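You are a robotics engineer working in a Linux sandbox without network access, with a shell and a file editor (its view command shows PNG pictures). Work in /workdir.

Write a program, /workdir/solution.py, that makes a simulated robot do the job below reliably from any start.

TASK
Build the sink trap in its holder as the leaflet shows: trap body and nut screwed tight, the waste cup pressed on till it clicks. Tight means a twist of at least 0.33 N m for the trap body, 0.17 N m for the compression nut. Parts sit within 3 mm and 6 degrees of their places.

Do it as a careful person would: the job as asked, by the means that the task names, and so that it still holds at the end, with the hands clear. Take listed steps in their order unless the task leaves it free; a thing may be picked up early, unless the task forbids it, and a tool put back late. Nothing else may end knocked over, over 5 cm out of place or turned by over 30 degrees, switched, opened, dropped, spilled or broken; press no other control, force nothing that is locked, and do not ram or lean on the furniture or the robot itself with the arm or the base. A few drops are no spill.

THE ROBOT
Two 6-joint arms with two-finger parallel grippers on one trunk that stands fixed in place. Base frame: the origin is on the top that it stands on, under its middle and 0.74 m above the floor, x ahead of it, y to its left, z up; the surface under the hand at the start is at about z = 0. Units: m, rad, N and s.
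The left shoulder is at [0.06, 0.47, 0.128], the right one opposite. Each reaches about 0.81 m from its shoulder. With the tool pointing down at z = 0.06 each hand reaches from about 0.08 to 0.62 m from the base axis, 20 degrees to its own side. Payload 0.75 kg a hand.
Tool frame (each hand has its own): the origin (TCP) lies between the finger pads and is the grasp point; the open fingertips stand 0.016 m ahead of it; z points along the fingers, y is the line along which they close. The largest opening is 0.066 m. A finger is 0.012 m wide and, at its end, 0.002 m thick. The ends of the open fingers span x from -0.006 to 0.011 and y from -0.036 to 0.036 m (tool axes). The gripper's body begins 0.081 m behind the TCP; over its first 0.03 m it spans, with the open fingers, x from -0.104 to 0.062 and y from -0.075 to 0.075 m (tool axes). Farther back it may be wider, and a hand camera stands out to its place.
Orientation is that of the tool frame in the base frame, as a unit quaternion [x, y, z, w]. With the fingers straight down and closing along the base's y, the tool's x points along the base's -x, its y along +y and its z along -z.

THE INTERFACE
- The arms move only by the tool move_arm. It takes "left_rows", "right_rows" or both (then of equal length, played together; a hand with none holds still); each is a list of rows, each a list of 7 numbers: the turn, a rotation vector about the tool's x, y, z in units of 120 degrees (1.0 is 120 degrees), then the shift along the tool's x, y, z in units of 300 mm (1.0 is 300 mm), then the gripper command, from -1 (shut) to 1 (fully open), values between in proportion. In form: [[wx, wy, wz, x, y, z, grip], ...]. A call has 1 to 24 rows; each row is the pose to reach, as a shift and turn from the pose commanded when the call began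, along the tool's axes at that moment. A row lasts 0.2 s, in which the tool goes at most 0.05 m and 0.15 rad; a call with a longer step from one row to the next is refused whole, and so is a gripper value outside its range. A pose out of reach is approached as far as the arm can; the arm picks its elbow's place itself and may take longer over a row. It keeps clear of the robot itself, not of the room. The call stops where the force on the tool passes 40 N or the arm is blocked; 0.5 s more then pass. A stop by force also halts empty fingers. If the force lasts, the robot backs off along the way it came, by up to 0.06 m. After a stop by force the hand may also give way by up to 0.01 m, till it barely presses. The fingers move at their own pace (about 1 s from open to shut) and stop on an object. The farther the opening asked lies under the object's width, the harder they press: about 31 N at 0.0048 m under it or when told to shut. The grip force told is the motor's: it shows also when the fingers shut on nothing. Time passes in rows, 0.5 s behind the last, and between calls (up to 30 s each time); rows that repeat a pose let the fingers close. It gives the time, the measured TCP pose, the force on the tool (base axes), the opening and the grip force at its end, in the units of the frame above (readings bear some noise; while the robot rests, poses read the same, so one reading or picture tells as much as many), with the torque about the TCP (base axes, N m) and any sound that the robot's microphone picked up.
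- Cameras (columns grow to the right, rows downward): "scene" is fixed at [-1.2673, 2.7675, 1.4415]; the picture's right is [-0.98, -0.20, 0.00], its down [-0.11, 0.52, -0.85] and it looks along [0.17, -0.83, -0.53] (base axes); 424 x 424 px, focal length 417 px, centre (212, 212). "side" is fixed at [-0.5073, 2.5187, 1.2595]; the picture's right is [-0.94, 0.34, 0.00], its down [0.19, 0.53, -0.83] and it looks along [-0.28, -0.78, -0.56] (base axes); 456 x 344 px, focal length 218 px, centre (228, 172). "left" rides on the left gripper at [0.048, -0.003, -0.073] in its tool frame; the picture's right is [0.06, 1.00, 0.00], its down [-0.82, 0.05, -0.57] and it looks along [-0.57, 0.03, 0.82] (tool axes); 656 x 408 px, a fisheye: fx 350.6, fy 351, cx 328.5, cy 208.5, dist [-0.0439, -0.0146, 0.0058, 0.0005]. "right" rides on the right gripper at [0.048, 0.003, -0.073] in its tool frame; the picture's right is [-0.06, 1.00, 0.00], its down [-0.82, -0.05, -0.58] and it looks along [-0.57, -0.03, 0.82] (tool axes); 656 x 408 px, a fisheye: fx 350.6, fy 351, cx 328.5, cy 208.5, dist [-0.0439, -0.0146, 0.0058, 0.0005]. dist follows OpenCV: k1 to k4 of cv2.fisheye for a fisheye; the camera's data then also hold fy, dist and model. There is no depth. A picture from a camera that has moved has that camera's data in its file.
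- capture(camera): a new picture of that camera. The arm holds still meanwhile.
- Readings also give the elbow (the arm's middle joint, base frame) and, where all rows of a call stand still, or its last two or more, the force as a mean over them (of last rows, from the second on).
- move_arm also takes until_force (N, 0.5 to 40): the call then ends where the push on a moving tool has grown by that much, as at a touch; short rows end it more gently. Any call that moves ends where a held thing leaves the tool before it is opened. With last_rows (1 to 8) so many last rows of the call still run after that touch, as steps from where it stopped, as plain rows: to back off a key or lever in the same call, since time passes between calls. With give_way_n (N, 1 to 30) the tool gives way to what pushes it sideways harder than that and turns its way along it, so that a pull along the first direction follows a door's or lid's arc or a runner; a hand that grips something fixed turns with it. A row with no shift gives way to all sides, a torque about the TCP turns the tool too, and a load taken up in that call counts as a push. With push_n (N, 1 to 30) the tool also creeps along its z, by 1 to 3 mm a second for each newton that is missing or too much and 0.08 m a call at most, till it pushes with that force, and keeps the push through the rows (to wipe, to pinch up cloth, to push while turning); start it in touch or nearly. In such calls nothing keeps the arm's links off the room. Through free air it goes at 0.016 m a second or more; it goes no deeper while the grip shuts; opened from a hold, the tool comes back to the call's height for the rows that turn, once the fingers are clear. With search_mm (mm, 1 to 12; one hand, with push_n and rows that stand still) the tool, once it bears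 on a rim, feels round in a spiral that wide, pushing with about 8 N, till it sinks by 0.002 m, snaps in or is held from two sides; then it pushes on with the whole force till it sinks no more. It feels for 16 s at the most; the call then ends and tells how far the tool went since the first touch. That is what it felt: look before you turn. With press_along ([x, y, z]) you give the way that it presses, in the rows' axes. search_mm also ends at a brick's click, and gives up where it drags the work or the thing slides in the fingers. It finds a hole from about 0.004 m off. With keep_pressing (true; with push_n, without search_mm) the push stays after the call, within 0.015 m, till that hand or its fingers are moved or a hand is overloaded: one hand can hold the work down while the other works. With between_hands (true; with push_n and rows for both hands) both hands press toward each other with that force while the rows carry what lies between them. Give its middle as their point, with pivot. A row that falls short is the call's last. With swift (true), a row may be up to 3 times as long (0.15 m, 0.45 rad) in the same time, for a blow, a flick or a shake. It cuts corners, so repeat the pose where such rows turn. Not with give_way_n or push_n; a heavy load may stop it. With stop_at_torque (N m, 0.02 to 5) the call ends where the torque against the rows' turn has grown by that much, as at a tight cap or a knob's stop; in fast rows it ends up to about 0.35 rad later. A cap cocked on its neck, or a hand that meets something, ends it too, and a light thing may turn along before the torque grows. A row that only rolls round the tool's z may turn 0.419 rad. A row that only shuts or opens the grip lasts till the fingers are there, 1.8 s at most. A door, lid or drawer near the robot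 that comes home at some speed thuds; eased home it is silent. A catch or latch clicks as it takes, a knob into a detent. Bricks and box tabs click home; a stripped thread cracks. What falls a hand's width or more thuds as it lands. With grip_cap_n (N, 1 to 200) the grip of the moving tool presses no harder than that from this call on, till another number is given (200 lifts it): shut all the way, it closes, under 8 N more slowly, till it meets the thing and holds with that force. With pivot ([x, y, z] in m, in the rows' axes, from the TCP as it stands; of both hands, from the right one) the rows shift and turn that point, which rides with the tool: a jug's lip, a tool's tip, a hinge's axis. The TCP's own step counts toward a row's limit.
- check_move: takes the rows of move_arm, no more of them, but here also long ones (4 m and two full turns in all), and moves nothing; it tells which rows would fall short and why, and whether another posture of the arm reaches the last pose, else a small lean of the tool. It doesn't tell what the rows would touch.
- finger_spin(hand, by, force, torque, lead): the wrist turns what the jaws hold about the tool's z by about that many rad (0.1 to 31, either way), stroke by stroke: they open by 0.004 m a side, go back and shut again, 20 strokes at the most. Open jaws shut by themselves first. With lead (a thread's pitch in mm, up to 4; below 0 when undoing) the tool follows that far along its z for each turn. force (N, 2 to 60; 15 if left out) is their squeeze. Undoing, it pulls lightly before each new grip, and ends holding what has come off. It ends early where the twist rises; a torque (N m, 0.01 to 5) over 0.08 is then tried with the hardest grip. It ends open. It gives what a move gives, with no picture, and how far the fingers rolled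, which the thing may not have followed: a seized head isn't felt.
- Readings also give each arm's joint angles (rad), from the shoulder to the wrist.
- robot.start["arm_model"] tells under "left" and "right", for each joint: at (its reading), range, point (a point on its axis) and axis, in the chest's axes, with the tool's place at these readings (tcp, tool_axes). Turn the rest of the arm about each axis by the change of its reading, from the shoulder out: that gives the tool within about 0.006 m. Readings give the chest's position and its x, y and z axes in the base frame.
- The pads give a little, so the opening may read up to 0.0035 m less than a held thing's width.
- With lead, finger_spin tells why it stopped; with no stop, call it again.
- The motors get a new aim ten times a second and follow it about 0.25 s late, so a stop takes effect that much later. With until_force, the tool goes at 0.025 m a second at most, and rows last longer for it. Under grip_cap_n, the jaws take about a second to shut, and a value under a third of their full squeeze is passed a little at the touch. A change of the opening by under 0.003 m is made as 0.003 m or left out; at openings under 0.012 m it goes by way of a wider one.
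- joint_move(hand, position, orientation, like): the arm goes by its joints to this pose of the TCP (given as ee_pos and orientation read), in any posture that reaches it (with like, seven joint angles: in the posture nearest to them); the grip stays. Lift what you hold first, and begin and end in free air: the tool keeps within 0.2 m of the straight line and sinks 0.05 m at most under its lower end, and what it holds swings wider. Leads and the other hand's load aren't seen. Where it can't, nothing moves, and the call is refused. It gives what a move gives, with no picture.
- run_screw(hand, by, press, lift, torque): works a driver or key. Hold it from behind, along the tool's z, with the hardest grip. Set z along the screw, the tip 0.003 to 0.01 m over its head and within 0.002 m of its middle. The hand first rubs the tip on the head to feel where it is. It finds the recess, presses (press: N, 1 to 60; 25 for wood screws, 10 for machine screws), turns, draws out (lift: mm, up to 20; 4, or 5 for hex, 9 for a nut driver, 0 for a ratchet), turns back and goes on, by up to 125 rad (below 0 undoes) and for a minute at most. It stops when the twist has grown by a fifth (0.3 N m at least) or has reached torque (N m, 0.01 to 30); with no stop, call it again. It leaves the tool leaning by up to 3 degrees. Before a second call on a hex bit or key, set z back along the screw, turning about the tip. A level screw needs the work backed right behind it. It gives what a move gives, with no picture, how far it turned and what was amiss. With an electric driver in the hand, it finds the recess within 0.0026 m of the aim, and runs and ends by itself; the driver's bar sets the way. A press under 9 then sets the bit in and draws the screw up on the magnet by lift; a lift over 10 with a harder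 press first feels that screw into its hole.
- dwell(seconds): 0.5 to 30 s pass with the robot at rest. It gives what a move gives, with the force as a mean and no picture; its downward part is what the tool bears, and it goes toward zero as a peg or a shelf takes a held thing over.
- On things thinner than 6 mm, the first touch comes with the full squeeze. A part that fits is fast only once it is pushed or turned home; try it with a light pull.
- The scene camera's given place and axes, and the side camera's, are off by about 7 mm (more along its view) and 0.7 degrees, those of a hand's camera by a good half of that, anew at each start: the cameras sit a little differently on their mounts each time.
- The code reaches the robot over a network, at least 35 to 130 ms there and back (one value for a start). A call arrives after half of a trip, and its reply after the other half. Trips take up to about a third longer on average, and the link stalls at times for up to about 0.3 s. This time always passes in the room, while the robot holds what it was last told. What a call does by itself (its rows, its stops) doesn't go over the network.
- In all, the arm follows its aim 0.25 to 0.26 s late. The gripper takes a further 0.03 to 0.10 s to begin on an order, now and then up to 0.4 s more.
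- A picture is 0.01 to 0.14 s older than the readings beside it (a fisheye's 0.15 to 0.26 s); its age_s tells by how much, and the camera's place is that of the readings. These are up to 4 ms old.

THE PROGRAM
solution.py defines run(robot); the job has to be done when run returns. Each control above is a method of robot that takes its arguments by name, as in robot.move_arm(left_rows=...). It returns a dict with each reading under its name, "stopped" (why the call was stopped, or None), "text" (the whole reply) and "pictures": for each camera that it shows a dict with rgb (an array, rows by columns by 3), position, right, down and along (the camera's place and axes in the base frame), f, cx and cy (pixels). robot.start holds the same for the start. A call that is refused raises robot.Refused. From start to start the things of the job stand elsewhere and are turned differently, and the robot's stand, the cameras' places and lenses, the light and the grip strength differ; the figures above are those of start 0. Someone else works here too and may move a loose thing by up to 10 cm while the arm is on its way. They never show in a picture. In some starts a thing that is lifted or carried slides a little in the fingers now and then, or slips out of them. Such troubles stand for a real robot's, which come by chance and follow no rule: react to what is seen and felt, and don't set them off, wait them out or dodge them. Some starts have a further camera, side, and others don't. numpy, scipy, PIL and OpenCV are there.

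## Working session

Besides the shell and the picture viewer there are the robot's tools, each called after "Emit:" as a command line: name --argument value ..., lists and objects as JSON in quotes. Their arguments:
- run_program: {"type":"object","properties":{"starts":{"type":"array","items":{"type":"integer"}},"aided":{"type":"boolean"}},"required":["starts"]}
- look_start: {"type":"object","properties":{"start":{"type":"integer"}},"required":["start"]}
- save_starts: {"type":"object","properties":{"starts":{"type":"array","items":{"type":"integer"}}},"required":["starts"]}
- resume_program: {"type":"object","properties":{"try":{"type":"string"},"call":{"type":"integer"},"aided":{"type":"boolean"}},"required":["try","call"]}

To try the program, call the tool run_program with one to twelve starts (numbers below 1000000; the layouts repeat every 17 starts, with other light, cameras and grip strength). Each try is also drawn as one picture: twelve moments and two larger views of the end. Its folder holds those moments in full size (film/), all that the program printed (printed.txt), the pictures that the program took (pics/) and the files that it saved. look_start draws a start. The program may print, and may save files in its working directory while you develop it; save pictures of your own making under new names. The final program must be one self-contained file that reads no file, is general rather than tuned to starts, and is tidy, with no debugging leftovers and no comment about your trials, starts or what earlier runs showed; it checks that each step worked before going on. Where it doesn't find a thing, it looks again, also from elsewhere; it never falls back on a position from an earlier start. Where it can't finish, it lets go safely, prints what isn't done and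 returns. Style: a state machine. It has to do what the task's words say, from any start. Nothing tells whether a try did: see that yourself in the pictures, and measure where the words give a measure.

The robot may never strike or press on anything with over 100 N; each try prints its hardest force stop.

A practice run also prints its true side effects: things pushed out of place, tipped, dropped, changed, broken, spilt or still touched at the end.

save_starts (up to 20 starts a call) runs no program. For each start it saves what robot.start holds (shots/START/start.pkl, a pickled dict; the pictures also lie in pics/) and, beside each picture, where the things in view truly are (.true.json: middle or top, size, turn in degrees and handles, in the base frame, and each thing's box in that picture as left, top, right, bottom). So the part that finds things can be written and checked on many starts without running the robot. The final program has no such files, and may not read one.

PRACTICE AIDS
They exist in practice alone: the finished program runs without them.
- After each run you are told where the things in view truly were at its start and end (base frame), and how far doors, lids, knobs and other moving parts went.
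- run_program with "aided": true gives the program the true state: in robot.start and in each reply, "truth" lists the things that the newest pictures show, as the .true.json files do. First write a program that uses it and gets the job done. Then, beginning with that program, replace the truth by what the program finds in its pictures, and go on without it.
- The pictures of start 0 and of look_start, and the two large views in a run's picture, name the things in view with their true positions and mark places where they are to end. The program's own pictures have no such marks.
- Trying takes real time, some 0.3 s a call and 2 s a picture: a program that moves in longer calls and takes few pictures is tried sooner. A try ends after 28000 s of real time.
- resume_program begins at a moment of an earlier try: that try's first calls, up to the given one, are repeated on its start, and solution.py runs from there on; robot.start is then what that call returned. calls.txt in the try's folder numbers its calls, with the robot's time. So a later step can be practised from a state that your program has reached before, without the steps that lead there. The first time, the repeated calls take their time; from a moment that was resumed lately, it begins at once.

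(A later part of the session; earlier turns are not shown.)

View /tmp/m0.png

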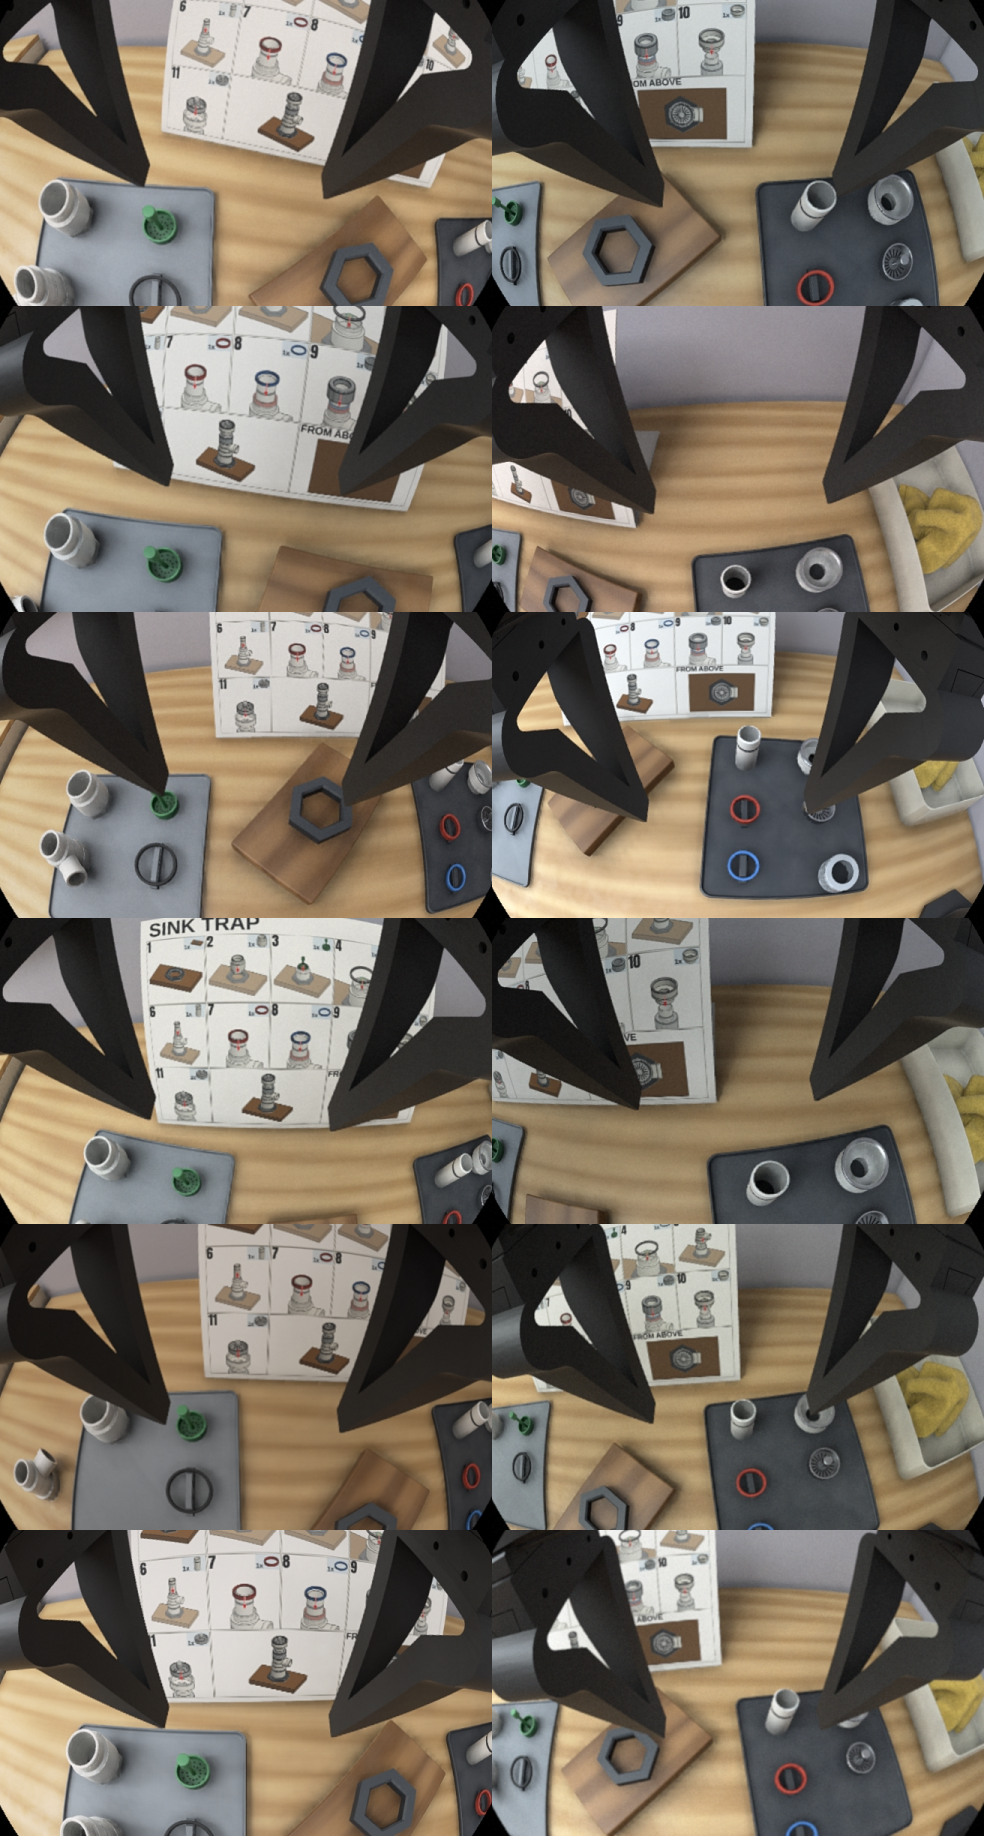

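```bash
cd /workdir; cat > tr.py <<'E'
import json,glob,pickle,numpy as np
from scipy.spatial.transform import Rotation as Ro
def truth(s):
    T={}
    for f in glob.glob(f'/workdir/shots/{s}/pics/*.true.json'):
        for t in json.load(open(f))['things']: T[t['name']]=t
    return T
if __name__=='__main__':
  A=[truth(s) for s in range(17)]
  names=sorted(set(n for T in A for n in T))
  print(names)
  for n in names:
    print(n, A[0].get(n,{}).get('size'))
    print('   ',' '.join(f"({T[n]['centre'][0]:.2f},{T[n]['centre'][1]:.2f},{T[n]['foot_top_z'][0]*1000:.0f},{T[n]['yaw']:.0f})" if n in T and 'yaw' in T[n] else '-' for T in A))
    print('   ',set(str(T[n].get('size')) for T in A if n in T))
  print([ (s,t) for s,T in enumerate(A) for t in T.values() if 'size' not in t][:3])
  for s in range(17):
    d=pickle.load(open(f'shots/{s}/start.pkl','rb'))
    o=[]
    for h in ('left','right'):
        p=d['pictures'][h]; R=Ro.from_quat(d[h+'_orientation']).as_matrix()
        o+=[np.round(d[h+'_ee_pos'],2),(R.T@(p['position']-d[h+'_ee_pos'])).round(3),(R.T@p['along']).round(2)]
    print(s,*o,p['f'],p['cx'],p['cy'],len(d['pictures']))
E
python3 tr.py
```

```text
['black parts tray', 'bowl seal', 'compression nut', 'grey parts tray', 'inlet pipe', 'pipe seal', 'sediment catcher', 'sink trap leaflet', 'strainer basket', 'thrust ring', 'trap body', 'trap bowl', 'trap holder', 'washing basket', 'waste cup', 'yellow t-shirt']
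black parts tray [0.24, 0.26, 0.015]
    (0.30,-0.21,0,-90) (0.25,-0.33,0,-88) (0.37,-0.21,0,-96) (0.24,-0.22,0,-87) (0.32,-0.27,0,-87) (0.31,-0.22,0,-87) (0.32,-0.22,0,-84) (0.25,-0.27,0,-96) (0.29,-0.27,0,-96) (0.33,-0.21,0,-83) (0.24,-0.26,0,-91) (0.26,-0.30,0,-89) (0.33,-0.31,0,-84) (0.34,-0.21,0,-97) (0.30,-0.21,0,-90) (0.35,-0.27,0,-90) (0.30,-0.31,0,-97)
    {'[0.24, 0.26, 0.015]'}
bowl seal [0.057, 0.057, 0.005]
    (0.30,0.27,12,-81) (0.26,0.18,12,-89) (0.34,0.28,12,-90) (0.26,0.26,12,-95) (0.32,0.21,12,-85) (0.30,0.26,12,-87) (0.29,0.28,12,-89) (0.27,0.19,12,-93) (0.32,0.20,12,-93) (0.30,0.26,12,-93) (0.25,0.21,12,-90) (0.25,0.15,12,-92) (0.29,0.17,12,-90) (0.34,0.28,12,-90) (0.31,0.26,12,-93) (0.34,0.22,12,-87) (0.34,0.17,12,-91)
    {'[0.057, 0.057, 0.005]'}
compression nut [0.052, 0.052, 0.028]
    (0.23,-0.26,4,-90) (0.16,-0.36,4,-77) (0.26,-0.26,4,118) (0.17,-0.27,4,-87) (0.12,-0.33,0,-67) (0.16,-0.26,0,-154) (0.10,-0.31,0,93) (0.17,-0.30,4,-96) (0.21,-0.30,4,-96) (0.11,-0.24,0,-162) (0.17,-0.31,4,-91) (0.17,-0.38,4,-41) (0.17,-0.37,0,-166) (0.24,-0.24,4,121) (0.15,-0.25,0,20) (0.18,-0.35,0,67) (0.22,-0.34,4,-97)
    {'[0.052, 0.052, 0.028]'}
grey parts tray [0.24, 0.26, 0.015]
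    (0.30,0.33,0,-81) (0.26,0.24,0,-89) (0.35,0.34,0,-90) (0.27,0.32,0,-95) (0.33,0.27,0,-85) (0.30,0.33,0,-87) (0.30,0.34,0,-89) (0.28,0.25,0,-93) (0.33,0.26,0,-93) (0.32,0.32,0,-93) (0.26,0.27,0,-90) (0.26,0.21,0,-92) (0.30,0.23,0,-90) (0.35,0.34,0,-90) (0.32,0.32,0,-93) (0.35,0.28,0,-87) (0.35,0.23,0,-91)
    {'[0.24, 0.26, 0.015]'}
inlet pipe [0.032, 0.032, 0.073]
    (0.39,-0.15,4,-90) (0.33,-0.26,4,-88) (0.45,-0.15,4,-96) (0.32,-0.15,4,-87) (0.40,-0.20,4,-87) (0.39,-0.15,4,-87) (0.39,-0.15,4,-84) (0.34,-0.21,4,-96) (0.38,-0.21,4,-96) (0.40,-0.13,4,-83) (0.32,-0.20,4,-91) (0.33,-0.23,4,-89) (0.41,-0.23,4,-84) (0.43,-0.16,4,-97) (0.39,-0.15,4,-90) (0.43,-0.20,4,-90) (0.38,-0.25,4,-97)
    {'[0.032, 0.032, 0.073]'}
pipe seal [0.041, 0.041, 0.008]
    (0.30,-0.15,12,-90) (0.24,-0.26,12,-88) (0.37,-0.14,12,-96) (0.24,-0.16,12,-87) (0.31,-0.21,12,-87) (0.30,-0.15,12,-87) (0.31,-0.16,12,-84) (0.25,-0.20,12,-96) (0.29,-0.20,12,-96) (0.32,-0.14,12,-83) (0.24,-0.20,12,-91) (0.25,-0.23,12,-89) (0.32,-0.24,12,-84) (0.35,-0.15,12,-97) (0.30,-0.15,12,-90) (0.35,-0.20,12,-90) (0.30,-0.24,12,-97)
    {'[0.041, 0.041, 0.008]'}
sediment catcher [0.039, 0.039, 0.059]
    (0.38,0.28,4,-81) (0.34,0.18,4,-89) (0.43,0.28,4,-90) (0.34,0.25,4,-95) (0.41,0.21,4,-85) (0.38,0.27,4,-87) (0.37,0.28,4,-89) (0.35,0.19,4,-93) (0.41,0.19,4,-93) (0.39,0.26,4,-93) (0.34,0.21,4,-90) (0.34,0.14,4,-92) (0.38,0.17,4,-90) (0.43,0.28,4,-90) (0.40,0.26,4,-93) (0.42,0.23,4,-87) (0.42,0.17,4,-91)
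    {'[0.039, 0.039, 0.059]'}
sink trap leaflet [0.42, 0.193, 0.265]
    (0.60,0.11,0,-94) (0.54,0.07,0,-97) (0.65,0.00,0,-91) (0.53,0.10,0,-90) (0.58,-0.00,0,-90) (0.58,0.14,0,-86) (0.60,0.12,0,-95) (0.55,0.01,0,-89) (0.59,0.02,0,-89) (0.60,0.06,0,-87) (0.51,-0.03,0,-89) (0.55,-0.11,0,-95) (0.60,-0.02,0,-89) (0.63,0.11,0,-88) (0.60,0.07,0,-86) (0.65,-0.03,0,-95) (0.60,-0.02,0,-87)
    {'[0.42, 0.193, 0.265]'}
strainer basket [0.048, 0.048, 0.031]
    (0.31,-0.26,4,-90) (0.25,-0.37,4,-88) (0.36,-0.25,4,-96) (0.25,-0.27,4,-87) (0.32,-0.32,4,-87) (0.32,-0.26,4,-87) (0.32,-0.27,4,-84) (0.25,-0.31,4,-96) (0.29,-0.31,4,-96) (0.34,-0.25,4,-83) (0.24,-0.31,4,-91) (0.26,-0.34,4,-89) (0.34,-0.35,4,-84) (0.34,-0.26,4,-97) (0.31,-0.26,4,-90) (0.36,-0.31,4,-90) (0.29,-0.35,4,-97)
    {'[0.048, 0.048, 0.031]'}
thrust ring [0.041, 0.041, 0.005]
    (0.22,-0.15,12,-90) (0.16,-0.27,12,-88) (0.29,-0.13,12,-96) (0.16,-0.16,12,-87) (0.23,-0.21,12,-87) (0.22,-0.16,12,-87) (0.23,-0.16,12,-84) (0.17,-0.19,12,-96) (0.21,-0.19,12,-96) (0.24,-0.15,12,-83) - (0.17,-0.24,12,-89) (0.24,-0.25,12,-84) (0.27,-0.14,12,-97) (0.22,-0.15,12,-90) (0.27,-0.20,12,-90) (0.22,-0.23,12,-97)
    {'[0.041, 0.041, 0.005]'}
trap body [0.078, 0.058, 0.068]
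    (0.25,0.41,4,146) (0.20,0.38,0,-59) (0.33,0.41,4,-131) (0.22,0.35,4,69) (0.29,0.44,0,-29) (0.27,0.37,4,-149) (0.22,0.41,4,18) (0.23,0.30,4,-7) (0.28,0.44,0,172) (0.26,0.49,0,-115) (0.18,0.36,4,111) (0.18,0.27,4,23) (0.29,0.39,0,1) (0.28,0.37,4,57) (0.24,0.49,0,-40) (0.33,0.35,4,-125) (0.29,0.38,0,-81)
    {'[0.078, 0.058, 0.068]'}
trap bowl [0.058, 0.058, 0.062]
    (0.36,0.40,4,-81) (0.34,0.30,4,-89) (0.43,0.40,4,-90) (0.35,0.37,4,-95) (0.40,0.33,4,-85) (0.38,0.39,4,-87) (0.37,0.40,4,-89) (0.36,0.31,4,-93) (0.41,0.31,4,-93) (0.39,0.38,4,-93) (0.34,0.33,4,-90) (0.34,0.26,4,-92) (0.38,0.29,4,-90) (0.43,0.40,4,-90) (0.40,0.38,4,-93) (0.42,0.35,4,-87) (0.42,0.29,4,-91)
    {'[0.058, 0.058, 0.062]'}
trap holder [0.2, 0.12, 0.039]
    (0.35,0.06,0,132) (0.29,-0.02,0,-105) (0.41,0.07,0,140) (0.19,0.08,0,-179) (0.26,0.00,0,-36) (0.34,0.05,0,135) (0.26,0.07,0,-24) (0.29,0.01,0,165) (0.35,-0.00,0,-171) (0.32,0.06,0,77) (0.27,0.02,0,-26) (0.19,-0.05,0,-80) (0.28,-0.02,0,-173) (0.31,0.08,0,-48) (0.34,0.05,0,-115) (0.38,0.02,0,17) (0.28,-0.03,0,152)
    {'[0.2, 0.12, 0.039]'}
washing basket None
    - - - (0.36,-0.52,0,180) - - - (0.36,-0.57,0,180) - - (0.36,-0.57,0,180) (0.36,-0.62,0,-180) (0.41,-0.62,0,-180) - - - -
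    {'[0.3, 0.224, 0.075]'}
waste cup [0.059, 0.059, 0.039]
    (0.39,-0.26,4,-90) (0.33,-0.37,4,-88) (0.44,-0.26,4,-96) (0.33,-0.26,4,-87) (0.40,-0.31,4,-87) (0.40,-0.26,4,-87) (0.40,-0.26,4,-84) (0.33,-0.32,4,-96) (0.36,-0.32,4,-96) (0.41,-0.24,4,-83) (0.32,-0.31,4,-91) (0.34,-0.34,4,-89) (0.42,-0.34,4,-84) (0.42,-0.27,4,-97) (0.39,-0.26,4,-90) (0.43,-0.31,4,-90) (0.37,-0.36,4,-97)
    {'[0.059, 0.059, 0.039]'}
yellow t-shirt None
    - - - - - - - - - - - - - - - - -
    {'None'}
[(1, {'name': 'yellow t-shirt', 'centre': [0.348, -0.625, 0.036], 'corners': [[0.289, -0.699, 0.009], [0.396, -0.703, 0.006], [0.452, -0.575, 0.012], [0.3, -0.526, 0.01]], 'top_z': 0.113, 'own_corners': [[0.313, -0.57, 0.006], [0.327, -0.609, 0.006], [0.299, -0.704, 0.009], [0.441, -0.588, 0.005]], 'lies_open': 0.25, 'neck': [0.394, -0.705, 0.013]}), (3, {'name': 'yellow t-shirt', 'centre': [0.348, -0.526, 0.036], 'corners': [[0.289, -0.599, 0.009], [0.396, -0.603, 0.006], [0.452, -0.476, 0.012], [0.3, -0.426, 0.01]], 'top_z': 0.113, 'own_corners': [[0.312, -0.47, 0.006], [0.327, -0.509, 0.006], [0.298, -0.604, 0.009], [0.441, -0.488, 0.005]], 'lies_open': 0.25, 'neck': [0.393, -0.605, 0.013]}), (7, {'name': 'yellow t-shirt', 'centre': [0.348, -0.576, 0.036], 'corners': [[0.289, -0.649, 0.009], [0.396, -0.653, 0.006], [0.452, -0.526, 0.012], [0.3, -0.476, 0.01]], 'top_z': 0.113, 'own_corners': [[0.312, -0.52, 0.006], [0.327, -0.559, 0.006], [0.298, -0.654, 0.009], [0.441, -0.538, 0.005]], 'lies_open': 0.25, 'neck': [0.393, -0.655, 0.013]})]
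0 [0.36 0.21 0.22] [ 0.048 -0.003 -0.073] [-0.57  0.03  0.82] [ 0.35 -0.07  0.22] [ 0.048  0.003 -0.072] [-0.57 -0.04  0.82] 350.6 328.5 208.5 4
1 [0.34 0.09 0.22] [ 0.047 -0.002 -0.073] [-0.57  0.03  0.82] [ 0.33 -0.26  0.29] [ 0.048  0.003 -0.072] [-0.57 -0.04  0.82] 350.6 328.5 208.5 4
2 [0.32 0.15 0.25] [ 0.047 -0.002 -0.073] [-0.57  0.04  0.82] [ 0.27 -0.1   0.27] [ 0.048  0.003 -0.073] [-0.57 -0.04  0.82] 350.6 328.5 208.5 4
3 [0.31 0.17 0.29] [ 0.048 -0.002 -0.073] [-0.57  0.04  0.82] [ 0.33 -0.12  0.22] [ 0.048  0.003 -0.073] [-0.57 -0.03  0.82] 350.6 328.5 208.5 4
4 [0.33 0.12 0.25] [ 0.048 -0.002 -0.073] [-0.57  0.03  0.82] [ 0.3  -0.18  0.29] [ 0.047  0.003 -0.071] [-0.57 -0.04  0.82] 350.6 328.5 208.5 4
5 [0.36 0.21 0.22] [ 0.048 -0.004 -0.073] [-0.57  0.04  0.82] [ 0.28 -0.08  0.26] [ 0.045  0.003 -0.069] [-0.57 -0.03  0.82] 350.6 328.5 208.5 4
6 [0.3  0.19 0.28] [ 0.047 -0.003 -0.073] [-0.57  0.03  0.82] [ 0.28 -0.06  0.26] [ 0.049  0.003 -0.072] [-0.57 -0.03  0.82] 350.6 328.5 208.5 4
7 [0.34 0.1  0.22] [ 0.047 -0.003 -0.073] [-0.57  0.03  0.82] [ 0.39 -0.24  0.22] [ 0.048  0.003 -0.073] [-0.57 -0.03  0.82] 350.6 328.5 208.5 4
8 [0.32 0.15 0.25] [ 0.044 -0.003 -0.069] [-0.57  0.04  0.82] [ 0.33 -0.13  0.22] [ 0.048  0.003 -0.073] [-0.57 -0.03  0.82] 350.6 328.5 208.5 4
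9 [0.36 0.21 0.22] [ 0.047 -0.002 -0.073] [-0.57  0.04  0.82] [ 0.27 -0.1   0.27] [ 0.048  0.003 -0.072] [-0.57 -0.03  0.82] 350.6 328.5 208.5 4
10 [0.32 0.14 0.22] [ 0.048 -0.004 -0.073] [-0.57  0.03  0.82] [ 0.4  -0.47  0.22] [ 0.047  0.002 -0.073] [-0.57 -0.03  0.82] 350.6 328.5 208.5 4
11 [0.35 0.04 0.22] [ 0.048 -0.002 -0.073] [-0.57  0.03  0.82] [ 0.39 -0.36  0.29] [ 0.048  0.003 -0.073] [-0.57 -0.04  0.82] 350.6 328.5 208.5 4
12 [0.34 0.11 0.22] [ 0.048 -0.002 -0.073] [-0.58  0.03  0.82] [ 0.42 -0.3   0.22] [ 0.048  0.003 -0.072] [-0.58 -0.04  0.82] 350.6 328.5 208.5 4
13 [0.37 0.2  0.22] [ 0.047 -0.003 -0.072] [-0.57  0.03  0.82] [ 0.33 -0.13  0.22] [ 0.048  0.003 -0.072] [-0.57 -0.04  0.82] 350.6 328.5 208.5 4
14 [0.34 0.24 0.27] [ 0.048 -0.002 -0.073] [-0.57  0.03  0.82] [ 0.34 -0.08  0.22] [ 0.048  0.002 -0.072] [-0.57 -0.03  0.82] 350.6 328.5 208.5 4
15 [0.33 0.12 0.22] [ 0.047 -0.003 -0.073] [-0.57  0.03  0.82] [ 0.31 -0.16  0.26] [ 0.047  0.003 -0.073] [-0.57 -0.03  0.82] 350.6 328.5 208.5 4
16 [0.34 0.11 0.22] [ 0.048 -0.004 -0.073] [-0.57  0.03  0.82] [ 0.37 -0.2   0.22] [ 0.048  0.003 -0.073] [-0.57 -0.04  0.82] 350.6 328.5 208.5 4
```

Emit:
look_start --start 3

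```text
clock: 0.0
left_ee_pos: [0.3091, 0.1707, 0.2935]
left_orientation: [0.002, 1.0, 0.005, -0.005]
left_wrist_force: [-0.2, 0.0, -1.0]
left_wrist_torque: [-0.04, 0.02, 0.01]
left_finger_gap: 0.066
left_grasp_force: 0.1
left_joint angles: [0.876, 0.145, 0.0, 1.168, 0.002, 1.845, 0.873]
left_elbow: [0.1251, 0.3911, 0.4159]
right_ee_pos: [0.3307, -0.1219, 0.2209]
right_orientation: [-0.003, 1.0, -0.007, -0.005]
right_wrist_force: [-0.1, -1.1, -0.6]
right_wrist_torque: [0.02, 0.04, 0.0]
right_finger_gap: 0.066
right_grasp_force: 0.0
right_joint angles: [0.909, 0.298, 0.0, 1.194, 0.0, 1.667, 0.904]
right_elbow: [0.1492, -0.3549, 0.3969]
chest position: [0.0, 0.0, 0.1279]
chest axes: [[1.0, 0.0, 0.0], [0.0, 1.0, 0.0], [0.0, 0.0, 1.0]]
pictures: runs/002_start3/pics/000_scene.png, runs/002_start3/pics/000_right.png, runs/002_start3/pics/000_left.png, runs/002_start3/pics/000_side.png
```

View /workdir/runs/002_start3/pics/000_left.png

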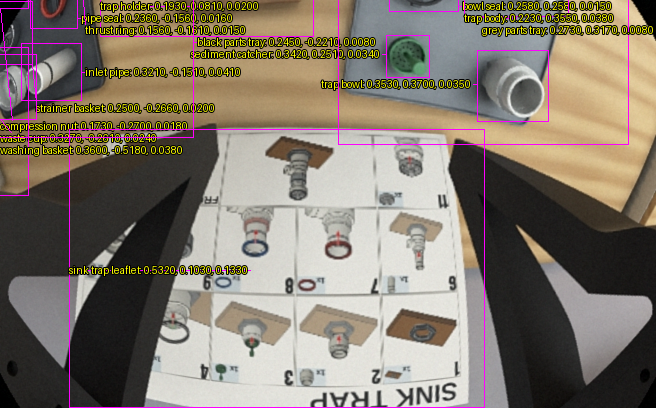

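```bash
cd /workdir; mkdir -p dev; cat > dev/base0.py <<'E'
import numpy as np, cv2, pickle, time
from scipy.spatial.transform import Rotation as Ro
DOWN=np.array([[-1.,0,0],[0,1,0],[0,0,-1]])
def Rz(a): return Ro.from_rotvec([0,0,a]).as_matrix()
def Ry(a): return Ro.from_rotvec([0,a,0]).as_matrix()
def down(yaw=0,pitch=0): return Rz(np.radians(yaw))@Ry(-np.radians(pitch))@DOWN
LOG=[]
class Arm:
    def __init__(s,robot,h):
        s.robot=robot; s.h=h; s.r=robot.start; s.g=s.r[h+'_finger_gap']/0.033-1; s.g=min(s.g,1); s.sync()
    def meas(s): return np.array(s.r[s.h+'_ee_pos']),Ro.from_quat(s.r[s.h+'_orientation']).as_matrix()
    def sync(s): s.p,s.R=s.meas()
    def go(s,p=None,R=None,gap=None,step=0.04,hold=0,**kw):
        p=s.p if p is None else np.array(p,float); R=s.R if R is None else R
        if gap is not None: s.g=float(np.clip(gap/0.033-1,-1,1))
        n=int(max(1,np.ceil(np.linalg.norm(p-s.p)/step),np.ceil(Ro.from_matrix(s.R.T@R).magnitude()/0.13)))
        while n>0:
            m=min(n,24-hold)
            d=s.R.T@(p-s.p); w=Ro.from_matrix(s.R.T@R).as_rotvec()
            rows=[list(w*k/n/np.radians(120))+list(d*k/n/0.3)+[s.g] for k in range(1,m+1)]
            rows+=[rows[-1]]*hold
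            s.r=s.robot.move_arm(**{s.h+'_rows':rows},**kw)
            s.p=s.p+s.R@d*m/n; s.R=s.R@Ro.from_rotvec(w*m/n).as_matrix(); n-=m
            if s.r['stopped']: print('STOP',s.r['stopped']); s.sync(); break
        return s.r
    def snap(s,name):
        s.robot.dwell(seconds=0.5)
        r=s.robot.capture(camera=s.h); LOG.append((name,r)); return r
def save(): pickle.dump(LOG,open('log.pkl','wb'))
E
cat dev/base0.py > solution.py; cat >> solution.py <<'E'
def run(robot):
    import os,sys
    print(os.getcwd(), os.listdir('.'), [a for a in dir(robot) if not a.startswith('_')])
    L=Arm(robot,'left'); R=Arm(robot,'right')
    r=R.go([0.25,-0.3,0.22]); print(r['text']); print(list(r), list(r['pictures']))
    for i,(y,z,x) in enumerate([(0.23,0.24,0.50),(0.11,0.24,0.50),(0.0,0.24,0.49),(0.0,0.15,0.45),(0.11,0.15,0.45),(0.23,0.15,0.46)]):
        r=L.go([x,y,z],down(0,15)); print(L.p,L.meas()[0],Ro.from_matrix(L.R.T@L.meas()[1]).as_rotvec(degrees=True))
        r=L.snap('leaf%d'%i)
    print(r['text']); print(list(r))
    L.go([0.3,0.3,0.22],down())
    save()
E
```

```text
(no output)
```

Emit:
run_program --starts '[0]' --aided true

```text
start 0: the program ran to its end; ended at 18 s after 20 calls; force stops 0; side effects: none; picture: runs/003_start0/film.png
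truly, at the start (base frame, m): trap holder middle [0.346, 0.06, 0.02], turned 132.0 degrees; trap bowl middle [0.364, 0.4, 0.035], turned -81.0 degrees; sediment catcher middle [0.382, 0.281, 0.034], turned -81.0 degrees; bowl seal middle [0.298, 0.268, 0.015], turned -81.0 degrees; inlet pipe middle [0.385, -0.15, 0.041], turned -90.0 degrees; pipe seal middle [0.3, -0.15, 0.016], turned -90.0 degrees; thrust ring middle [0.22, -0.15, 0.015], turned -90.0 degrees; strainer basket middle [0.307, -0.26, 0.02], turned -90.0 degrees; trap body middle [0.249, 0.405, 0.038], turned 146.0 degrees; compression nut middle [0.23, -0.26, 0.018], turned -90.0 degrees; waste cup middle [0.385, -0.26, 0.024], turned -90.0 degrees; grey parts tray middle [0.299, 0.329, 0.008], turned -81.0 degrees; black parts tray middle [0.305, -0.215, 0.008], turned -90.0 degrees; sink trap leaflet middle [0.598, 0.107, 0.133], turned -94.0 degrees
truly, at the end (base frame, m): trap holder middle [0.346, 0.06, 0.02], turned 132.0 degrees; trap bowl middle [0.364, 0.4, 0.035], turned -81.0 degrees; sediment catcher middle [0.382, 0.281, 0.034], turned -81.0 degrees; bowl seal middle [0.298, 0.268, 0.015], turned -81.0 degrees; inlet pipe middle [0.385, -0.15, 0.041], turned -90.0 degrees; pipe seal middle [0.3, -0.15, 0.016], turned -90.0 degrees; thrust ring middle [0.22, -0.15, 0.015], turned -90.0 degrees; strainer basket middle [0.307, -0.26, 0.02], turned -90.0 degrees; trap body middle [0.249, 0.405, 0.038], turned 146.0 degrees; compression nut middle [0.23, -0.26, 0.018], turned -90.0 degrees; waste cup middle [0.385, -0.26, 0.024], turned -90.0 degrees; grey parts tray middle [0.299, 0.329, 0.008], turned -81.0 degrees; black parts tray middle [0.305, -0.215, 0.008], turned -90.0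 degrees; yellow t-shirt middle [0.398, -0.525, 0.036], its own corners (two of the hem, then the upper outer ends) [[0.363, -0.469, 0.006], [0.377, -0.509, 0.006], [0.348, -0.604, 0.009], [0.491, -0.488, 0.005]], the middle of its top edge [0.444, -0.605, 0.013], 25% lying open; washing basket middle [0.41, -0.518, 0.038], turned -180.0 degrees; sink trap leaflet middle [0.598, 0.107, 0.133], turned -94.0 degrees
/workdir/runs/003_start0 ['.link', 'solution.py', 'printed.txt', 'pics'] ['Refused', 'start']
clock: 2.0
left_ee_pos: [0.3625, 0.206, 0.2215]
left_orientation: [0.001, 1.0, 0.004, -0.005]
left_wrist_force: [-0.6, 0.4, -0.7]
left_wrist_torque: [0.07, -0.02, -0.03]
left_finger_gap: 0.0659
left_grasp_force: 0.0
left_joint angles: [0.717, 0.152, 0.0, 1.398, 0.0, 1.604, 0.714]
left_elbow: [0.139, 0.401, 0.416]
right_ee_pos: [0.25, -0.2976, 0.2219]
right_orientation: [-0.002, 1.0, -0.002, -0.002]
right_wrist_force: [3.6, 3.5, 1.8]
right_wrist_torque: [0.15, -0.2, -0.05]
right_finger_gap: 0.0659
right_grasp_force: 0.1
right_joint angles: [0.737, -0.335, 0.0, 1.937, 0.0, 1.545, 0.73]
right_elbow: [0.0291, -0.498, 0.4309]
right joints allow a turn about the tool's z of: [2.269, -3.665]
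chest position: [-0.0, -0.0001, 0.1281]
chest axes: [[1.0, 0.0, 0.0], [0.0, 1.0, 0.0], [0.0, 0.0, 1.0]]
['stopped', 'text', 'clock', 'left_ee_pos', 'left_orientation', 'left_wrist_force', 'left_wrist_torque', 'left_finger_gap', 'left_grasp_force', 'left_joint angles', 'left_elbow', 'right_ee_pos', 'right_orientation', 'right_wrist_force', 'right_wrist_torque', 'right_finger_gap', 'right_grasp_force', 'right_joint angles', 'right_elbow', "right joints allow a turn about the tool's z of", 'chest position', 'chest axes', 'truth', 'pictures'] []
[0.5  0.23 0.24] [0.4947 0.2328 0.2411] [ 6.17742010e-17  7.49967302e-01 -3.05807879e-17]
[0.5  0.11 0.24] [0.4993 0.1214 0.2353] [-0.63649722  0.99146665  0.43037503]
[4.90000000e-01 2.77555756e-17 2.40000000e-01] [0.4991 0.1194 0.2434] [ 0.34091713 -0.17413762 -0.04488259]
[4.50000000e-01 1.69367651e-19 1.50000000e-01] [0.458  0.1163 0.1383] [-1.00755653  1.4463948   0.24822917]
[0.45 0.11 0.15] [0.4588 0.2255 0.1449] [-0.46953423  0.74996305 -0.05379756]
[0.46 0.23 0.15] [0.4678 0.346  0.1448] [ 0.09869471  0.86371932 -0.12862145]
taken
['stopped', 'text', 'taken', 'truth', 'pictures']
```

```bash
cd /workdir; ls -R runs/003_start0 | head -60; cat runs/003_start0/calls.txt | cut -c1-200; python3 -c "
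import pickle,cv2,numpy as np
L=pickle.load(open('runs/003_start0/log.pkl','rb'))
im=[r['pictures']['left']['rgb'][::-1,::-1,::-1] for n,r in L]
cv2.imwrite('/tmp/a.png',np.vstack([np.hstack(im[i:i+2]) for i in (0,2,4)]))
print(L[0][1]['truth'])
"
```

```text
runs/003_start0:
calls.txt
film
film.png
log.pkl
pics
printed.txt
solution.py

runs/003_start0/film:
00_0s.png
01_0s.png
02_6s.png
03_6s.png
04_6s.png
05_11s.png
06_11s.png
07_18s.png
08_18s.png
09_18s.png
10_18s.png
11_18s.png

runs/003_start0/pics:
000_left.json
000_left.png
000_right.json
000_right.png
000_scene.json
000_scene.png
000_side.json
000_side.png
004_left.json
004_left.png
008_left.json
008_left.png
011_left.json
011_left.png
015_left.json
015_left.png
018_left.json
018_left.png
021_left.json
021_left.png
1 2.0 s move_arm
2 3.4 s move_arm
3 4.5 s dwell
4 4.5 s capture
5 5.9 s move_arm
6 7.0 s dwell
7 7.0 s capture
8 7.8 s move_arm
9 8.8 s dwell
10 8.9 s capture
11 10.3 s move_arm
12 11.3 s dwell
13 11.4 s capture
14 12.6 s move_arm
15 13.6 s dwell
16 13.7 s capture
17 15.0 s move_arm
18 16.1 s dwell
19 16.1 s capture
20 17.8 s move_arm
[{'name': 'trap holder', 'centre': [0.346, 0.06, 0.02], 'size': [0.2, 0.12, 0.039], 'yaw': 132.0, 'tilt': 0, 'foot_top_z': [0.0, 0.039]}, {'name': 'trap bowl', 'centre': [0.364, 0.4, 0.035], 'size': [0.058, 0.058, 0.062], 'yaw': -81.0, 'tilt': 0, 'foot_top_z': [0.004, 0.066]}, {'name': 'sediment catcher', 'centre': [0.382, 0.281, 0.034], 'size': [0.039, 0.039, 0.059], 'yaw': -81.0, 'tilt': 0, 'foot_top_z': [0.004, 0.063]}, {'name': 'bowl seal', 'centre': [0.298, 0.268, 0.015], 'size': [0.057, 0.057, 0.005], 'yaw': -81.0, 'tilt': 0, 'foot_top_z': [0.012, 0.017]}, {'name': 'inlet pipe', 'centre': [0.385, -0.15, 0.041], 'size': [0.032, 0.032, 0.073], 'yaw': -90.0, 'tilt':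 0, 'foot_top_z': [0.004, 0.077]}, {'name': 'pipe seal', 'centre': [0.3, -0.15, 0.016], 'size': [0.041, 0.041, 0.008], 'yaw': -90.0, 'tilt': 0, 'foot_top_z': [0.012, 0.02]}, {'name': 'thrust ring', 'centre': [0.22, -0.15, 0.015], 'size': [0.041, 0.041, 0.005], 'yaw': -90.0, 'tilt': 0, 'foot_top_z': [0.012, 0.017]}, {'name': 'strainer basket', 'centre': [0.307, -0.26, 0.02], 'size': [0.048, 0.048, 0.031], 'yaw': -90.0, 'tilt': 0, 'foot_top_z': [0.004, 0.035]}, {'name': 'trap body', 'centre': [0.249, 0.405, 0.038], 'size': [0.078, 0.058, 0.068], 'yaw': 146.0, 'tilt': 0, 'foot_top_z': [0.004, 0.072]}, {'name': 'compression nut', 'centre': [0.23, -0.26, 0.018], 'size': [0.052, 0.052, 0.028], 'yaw': -90.0, 'tilt': 0, 'foot_top_z': [0.004, 0.032]}, {'name': 'waste cup', 'centre': [0.385, -0.26, 0.024], 'size': [0.059, 0.059, 0.039], 'yaw': -90.0, 'tilt': 0, 'foot_top_z': [0.004, 0.043]}, {'name': 'sink trap leaflet', 'centre': [0.598, 0.107, 0.133], 'size': [0.42, 0.193, 0.265], 'yaw': -94.0, 'tilt': 0, 'foot_top_z': [0.0, 0.265]}, {'name': 'black parts tray', 'centre': [0.305, -0.215, 0.008], 'size': [0.24, 0.26, 0.015], 'yaw': -90.0, 'tilt': 0, 'foot_top_z': [0.0, 0.015]}, {'name': 'grey parts tray', 'centre': [0.299, 0.329, 0.008], 'size': [0.24, 0.26, 0.015], 'yaw': -81.0, 'tilt': 0, 'foot_top_z': [0.0, 0.015]}, {'name': 'yellow t-shirt', 'centre': [0.398, -0.525, 0.036], 'corners': [[0.339, -0.599, 0.009], [0.446, -0.603, 0.006], [0.502, -0.475, 0.012], [0.35, -0.426, 0.01]], 'top_z': 0.113, 'own_corners': [[0.363, -0.469, 0.006], [0.377, -0.509, 0.006], [0.348, -0.604, 0.009], [0.491, -0.488, 0.005]], 'lies_open': 0.25, 'neck': [0.444, -0.605, 0.013]}, {'name': 'washing basket', 'centre': [0.41, -0.518, 0.038], 'size': [0.3, 0.224, 0.075], 'yaw': -180.0, 'tilt': 0, 'foot_top_z':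 [0.0, 0.075]}]
```

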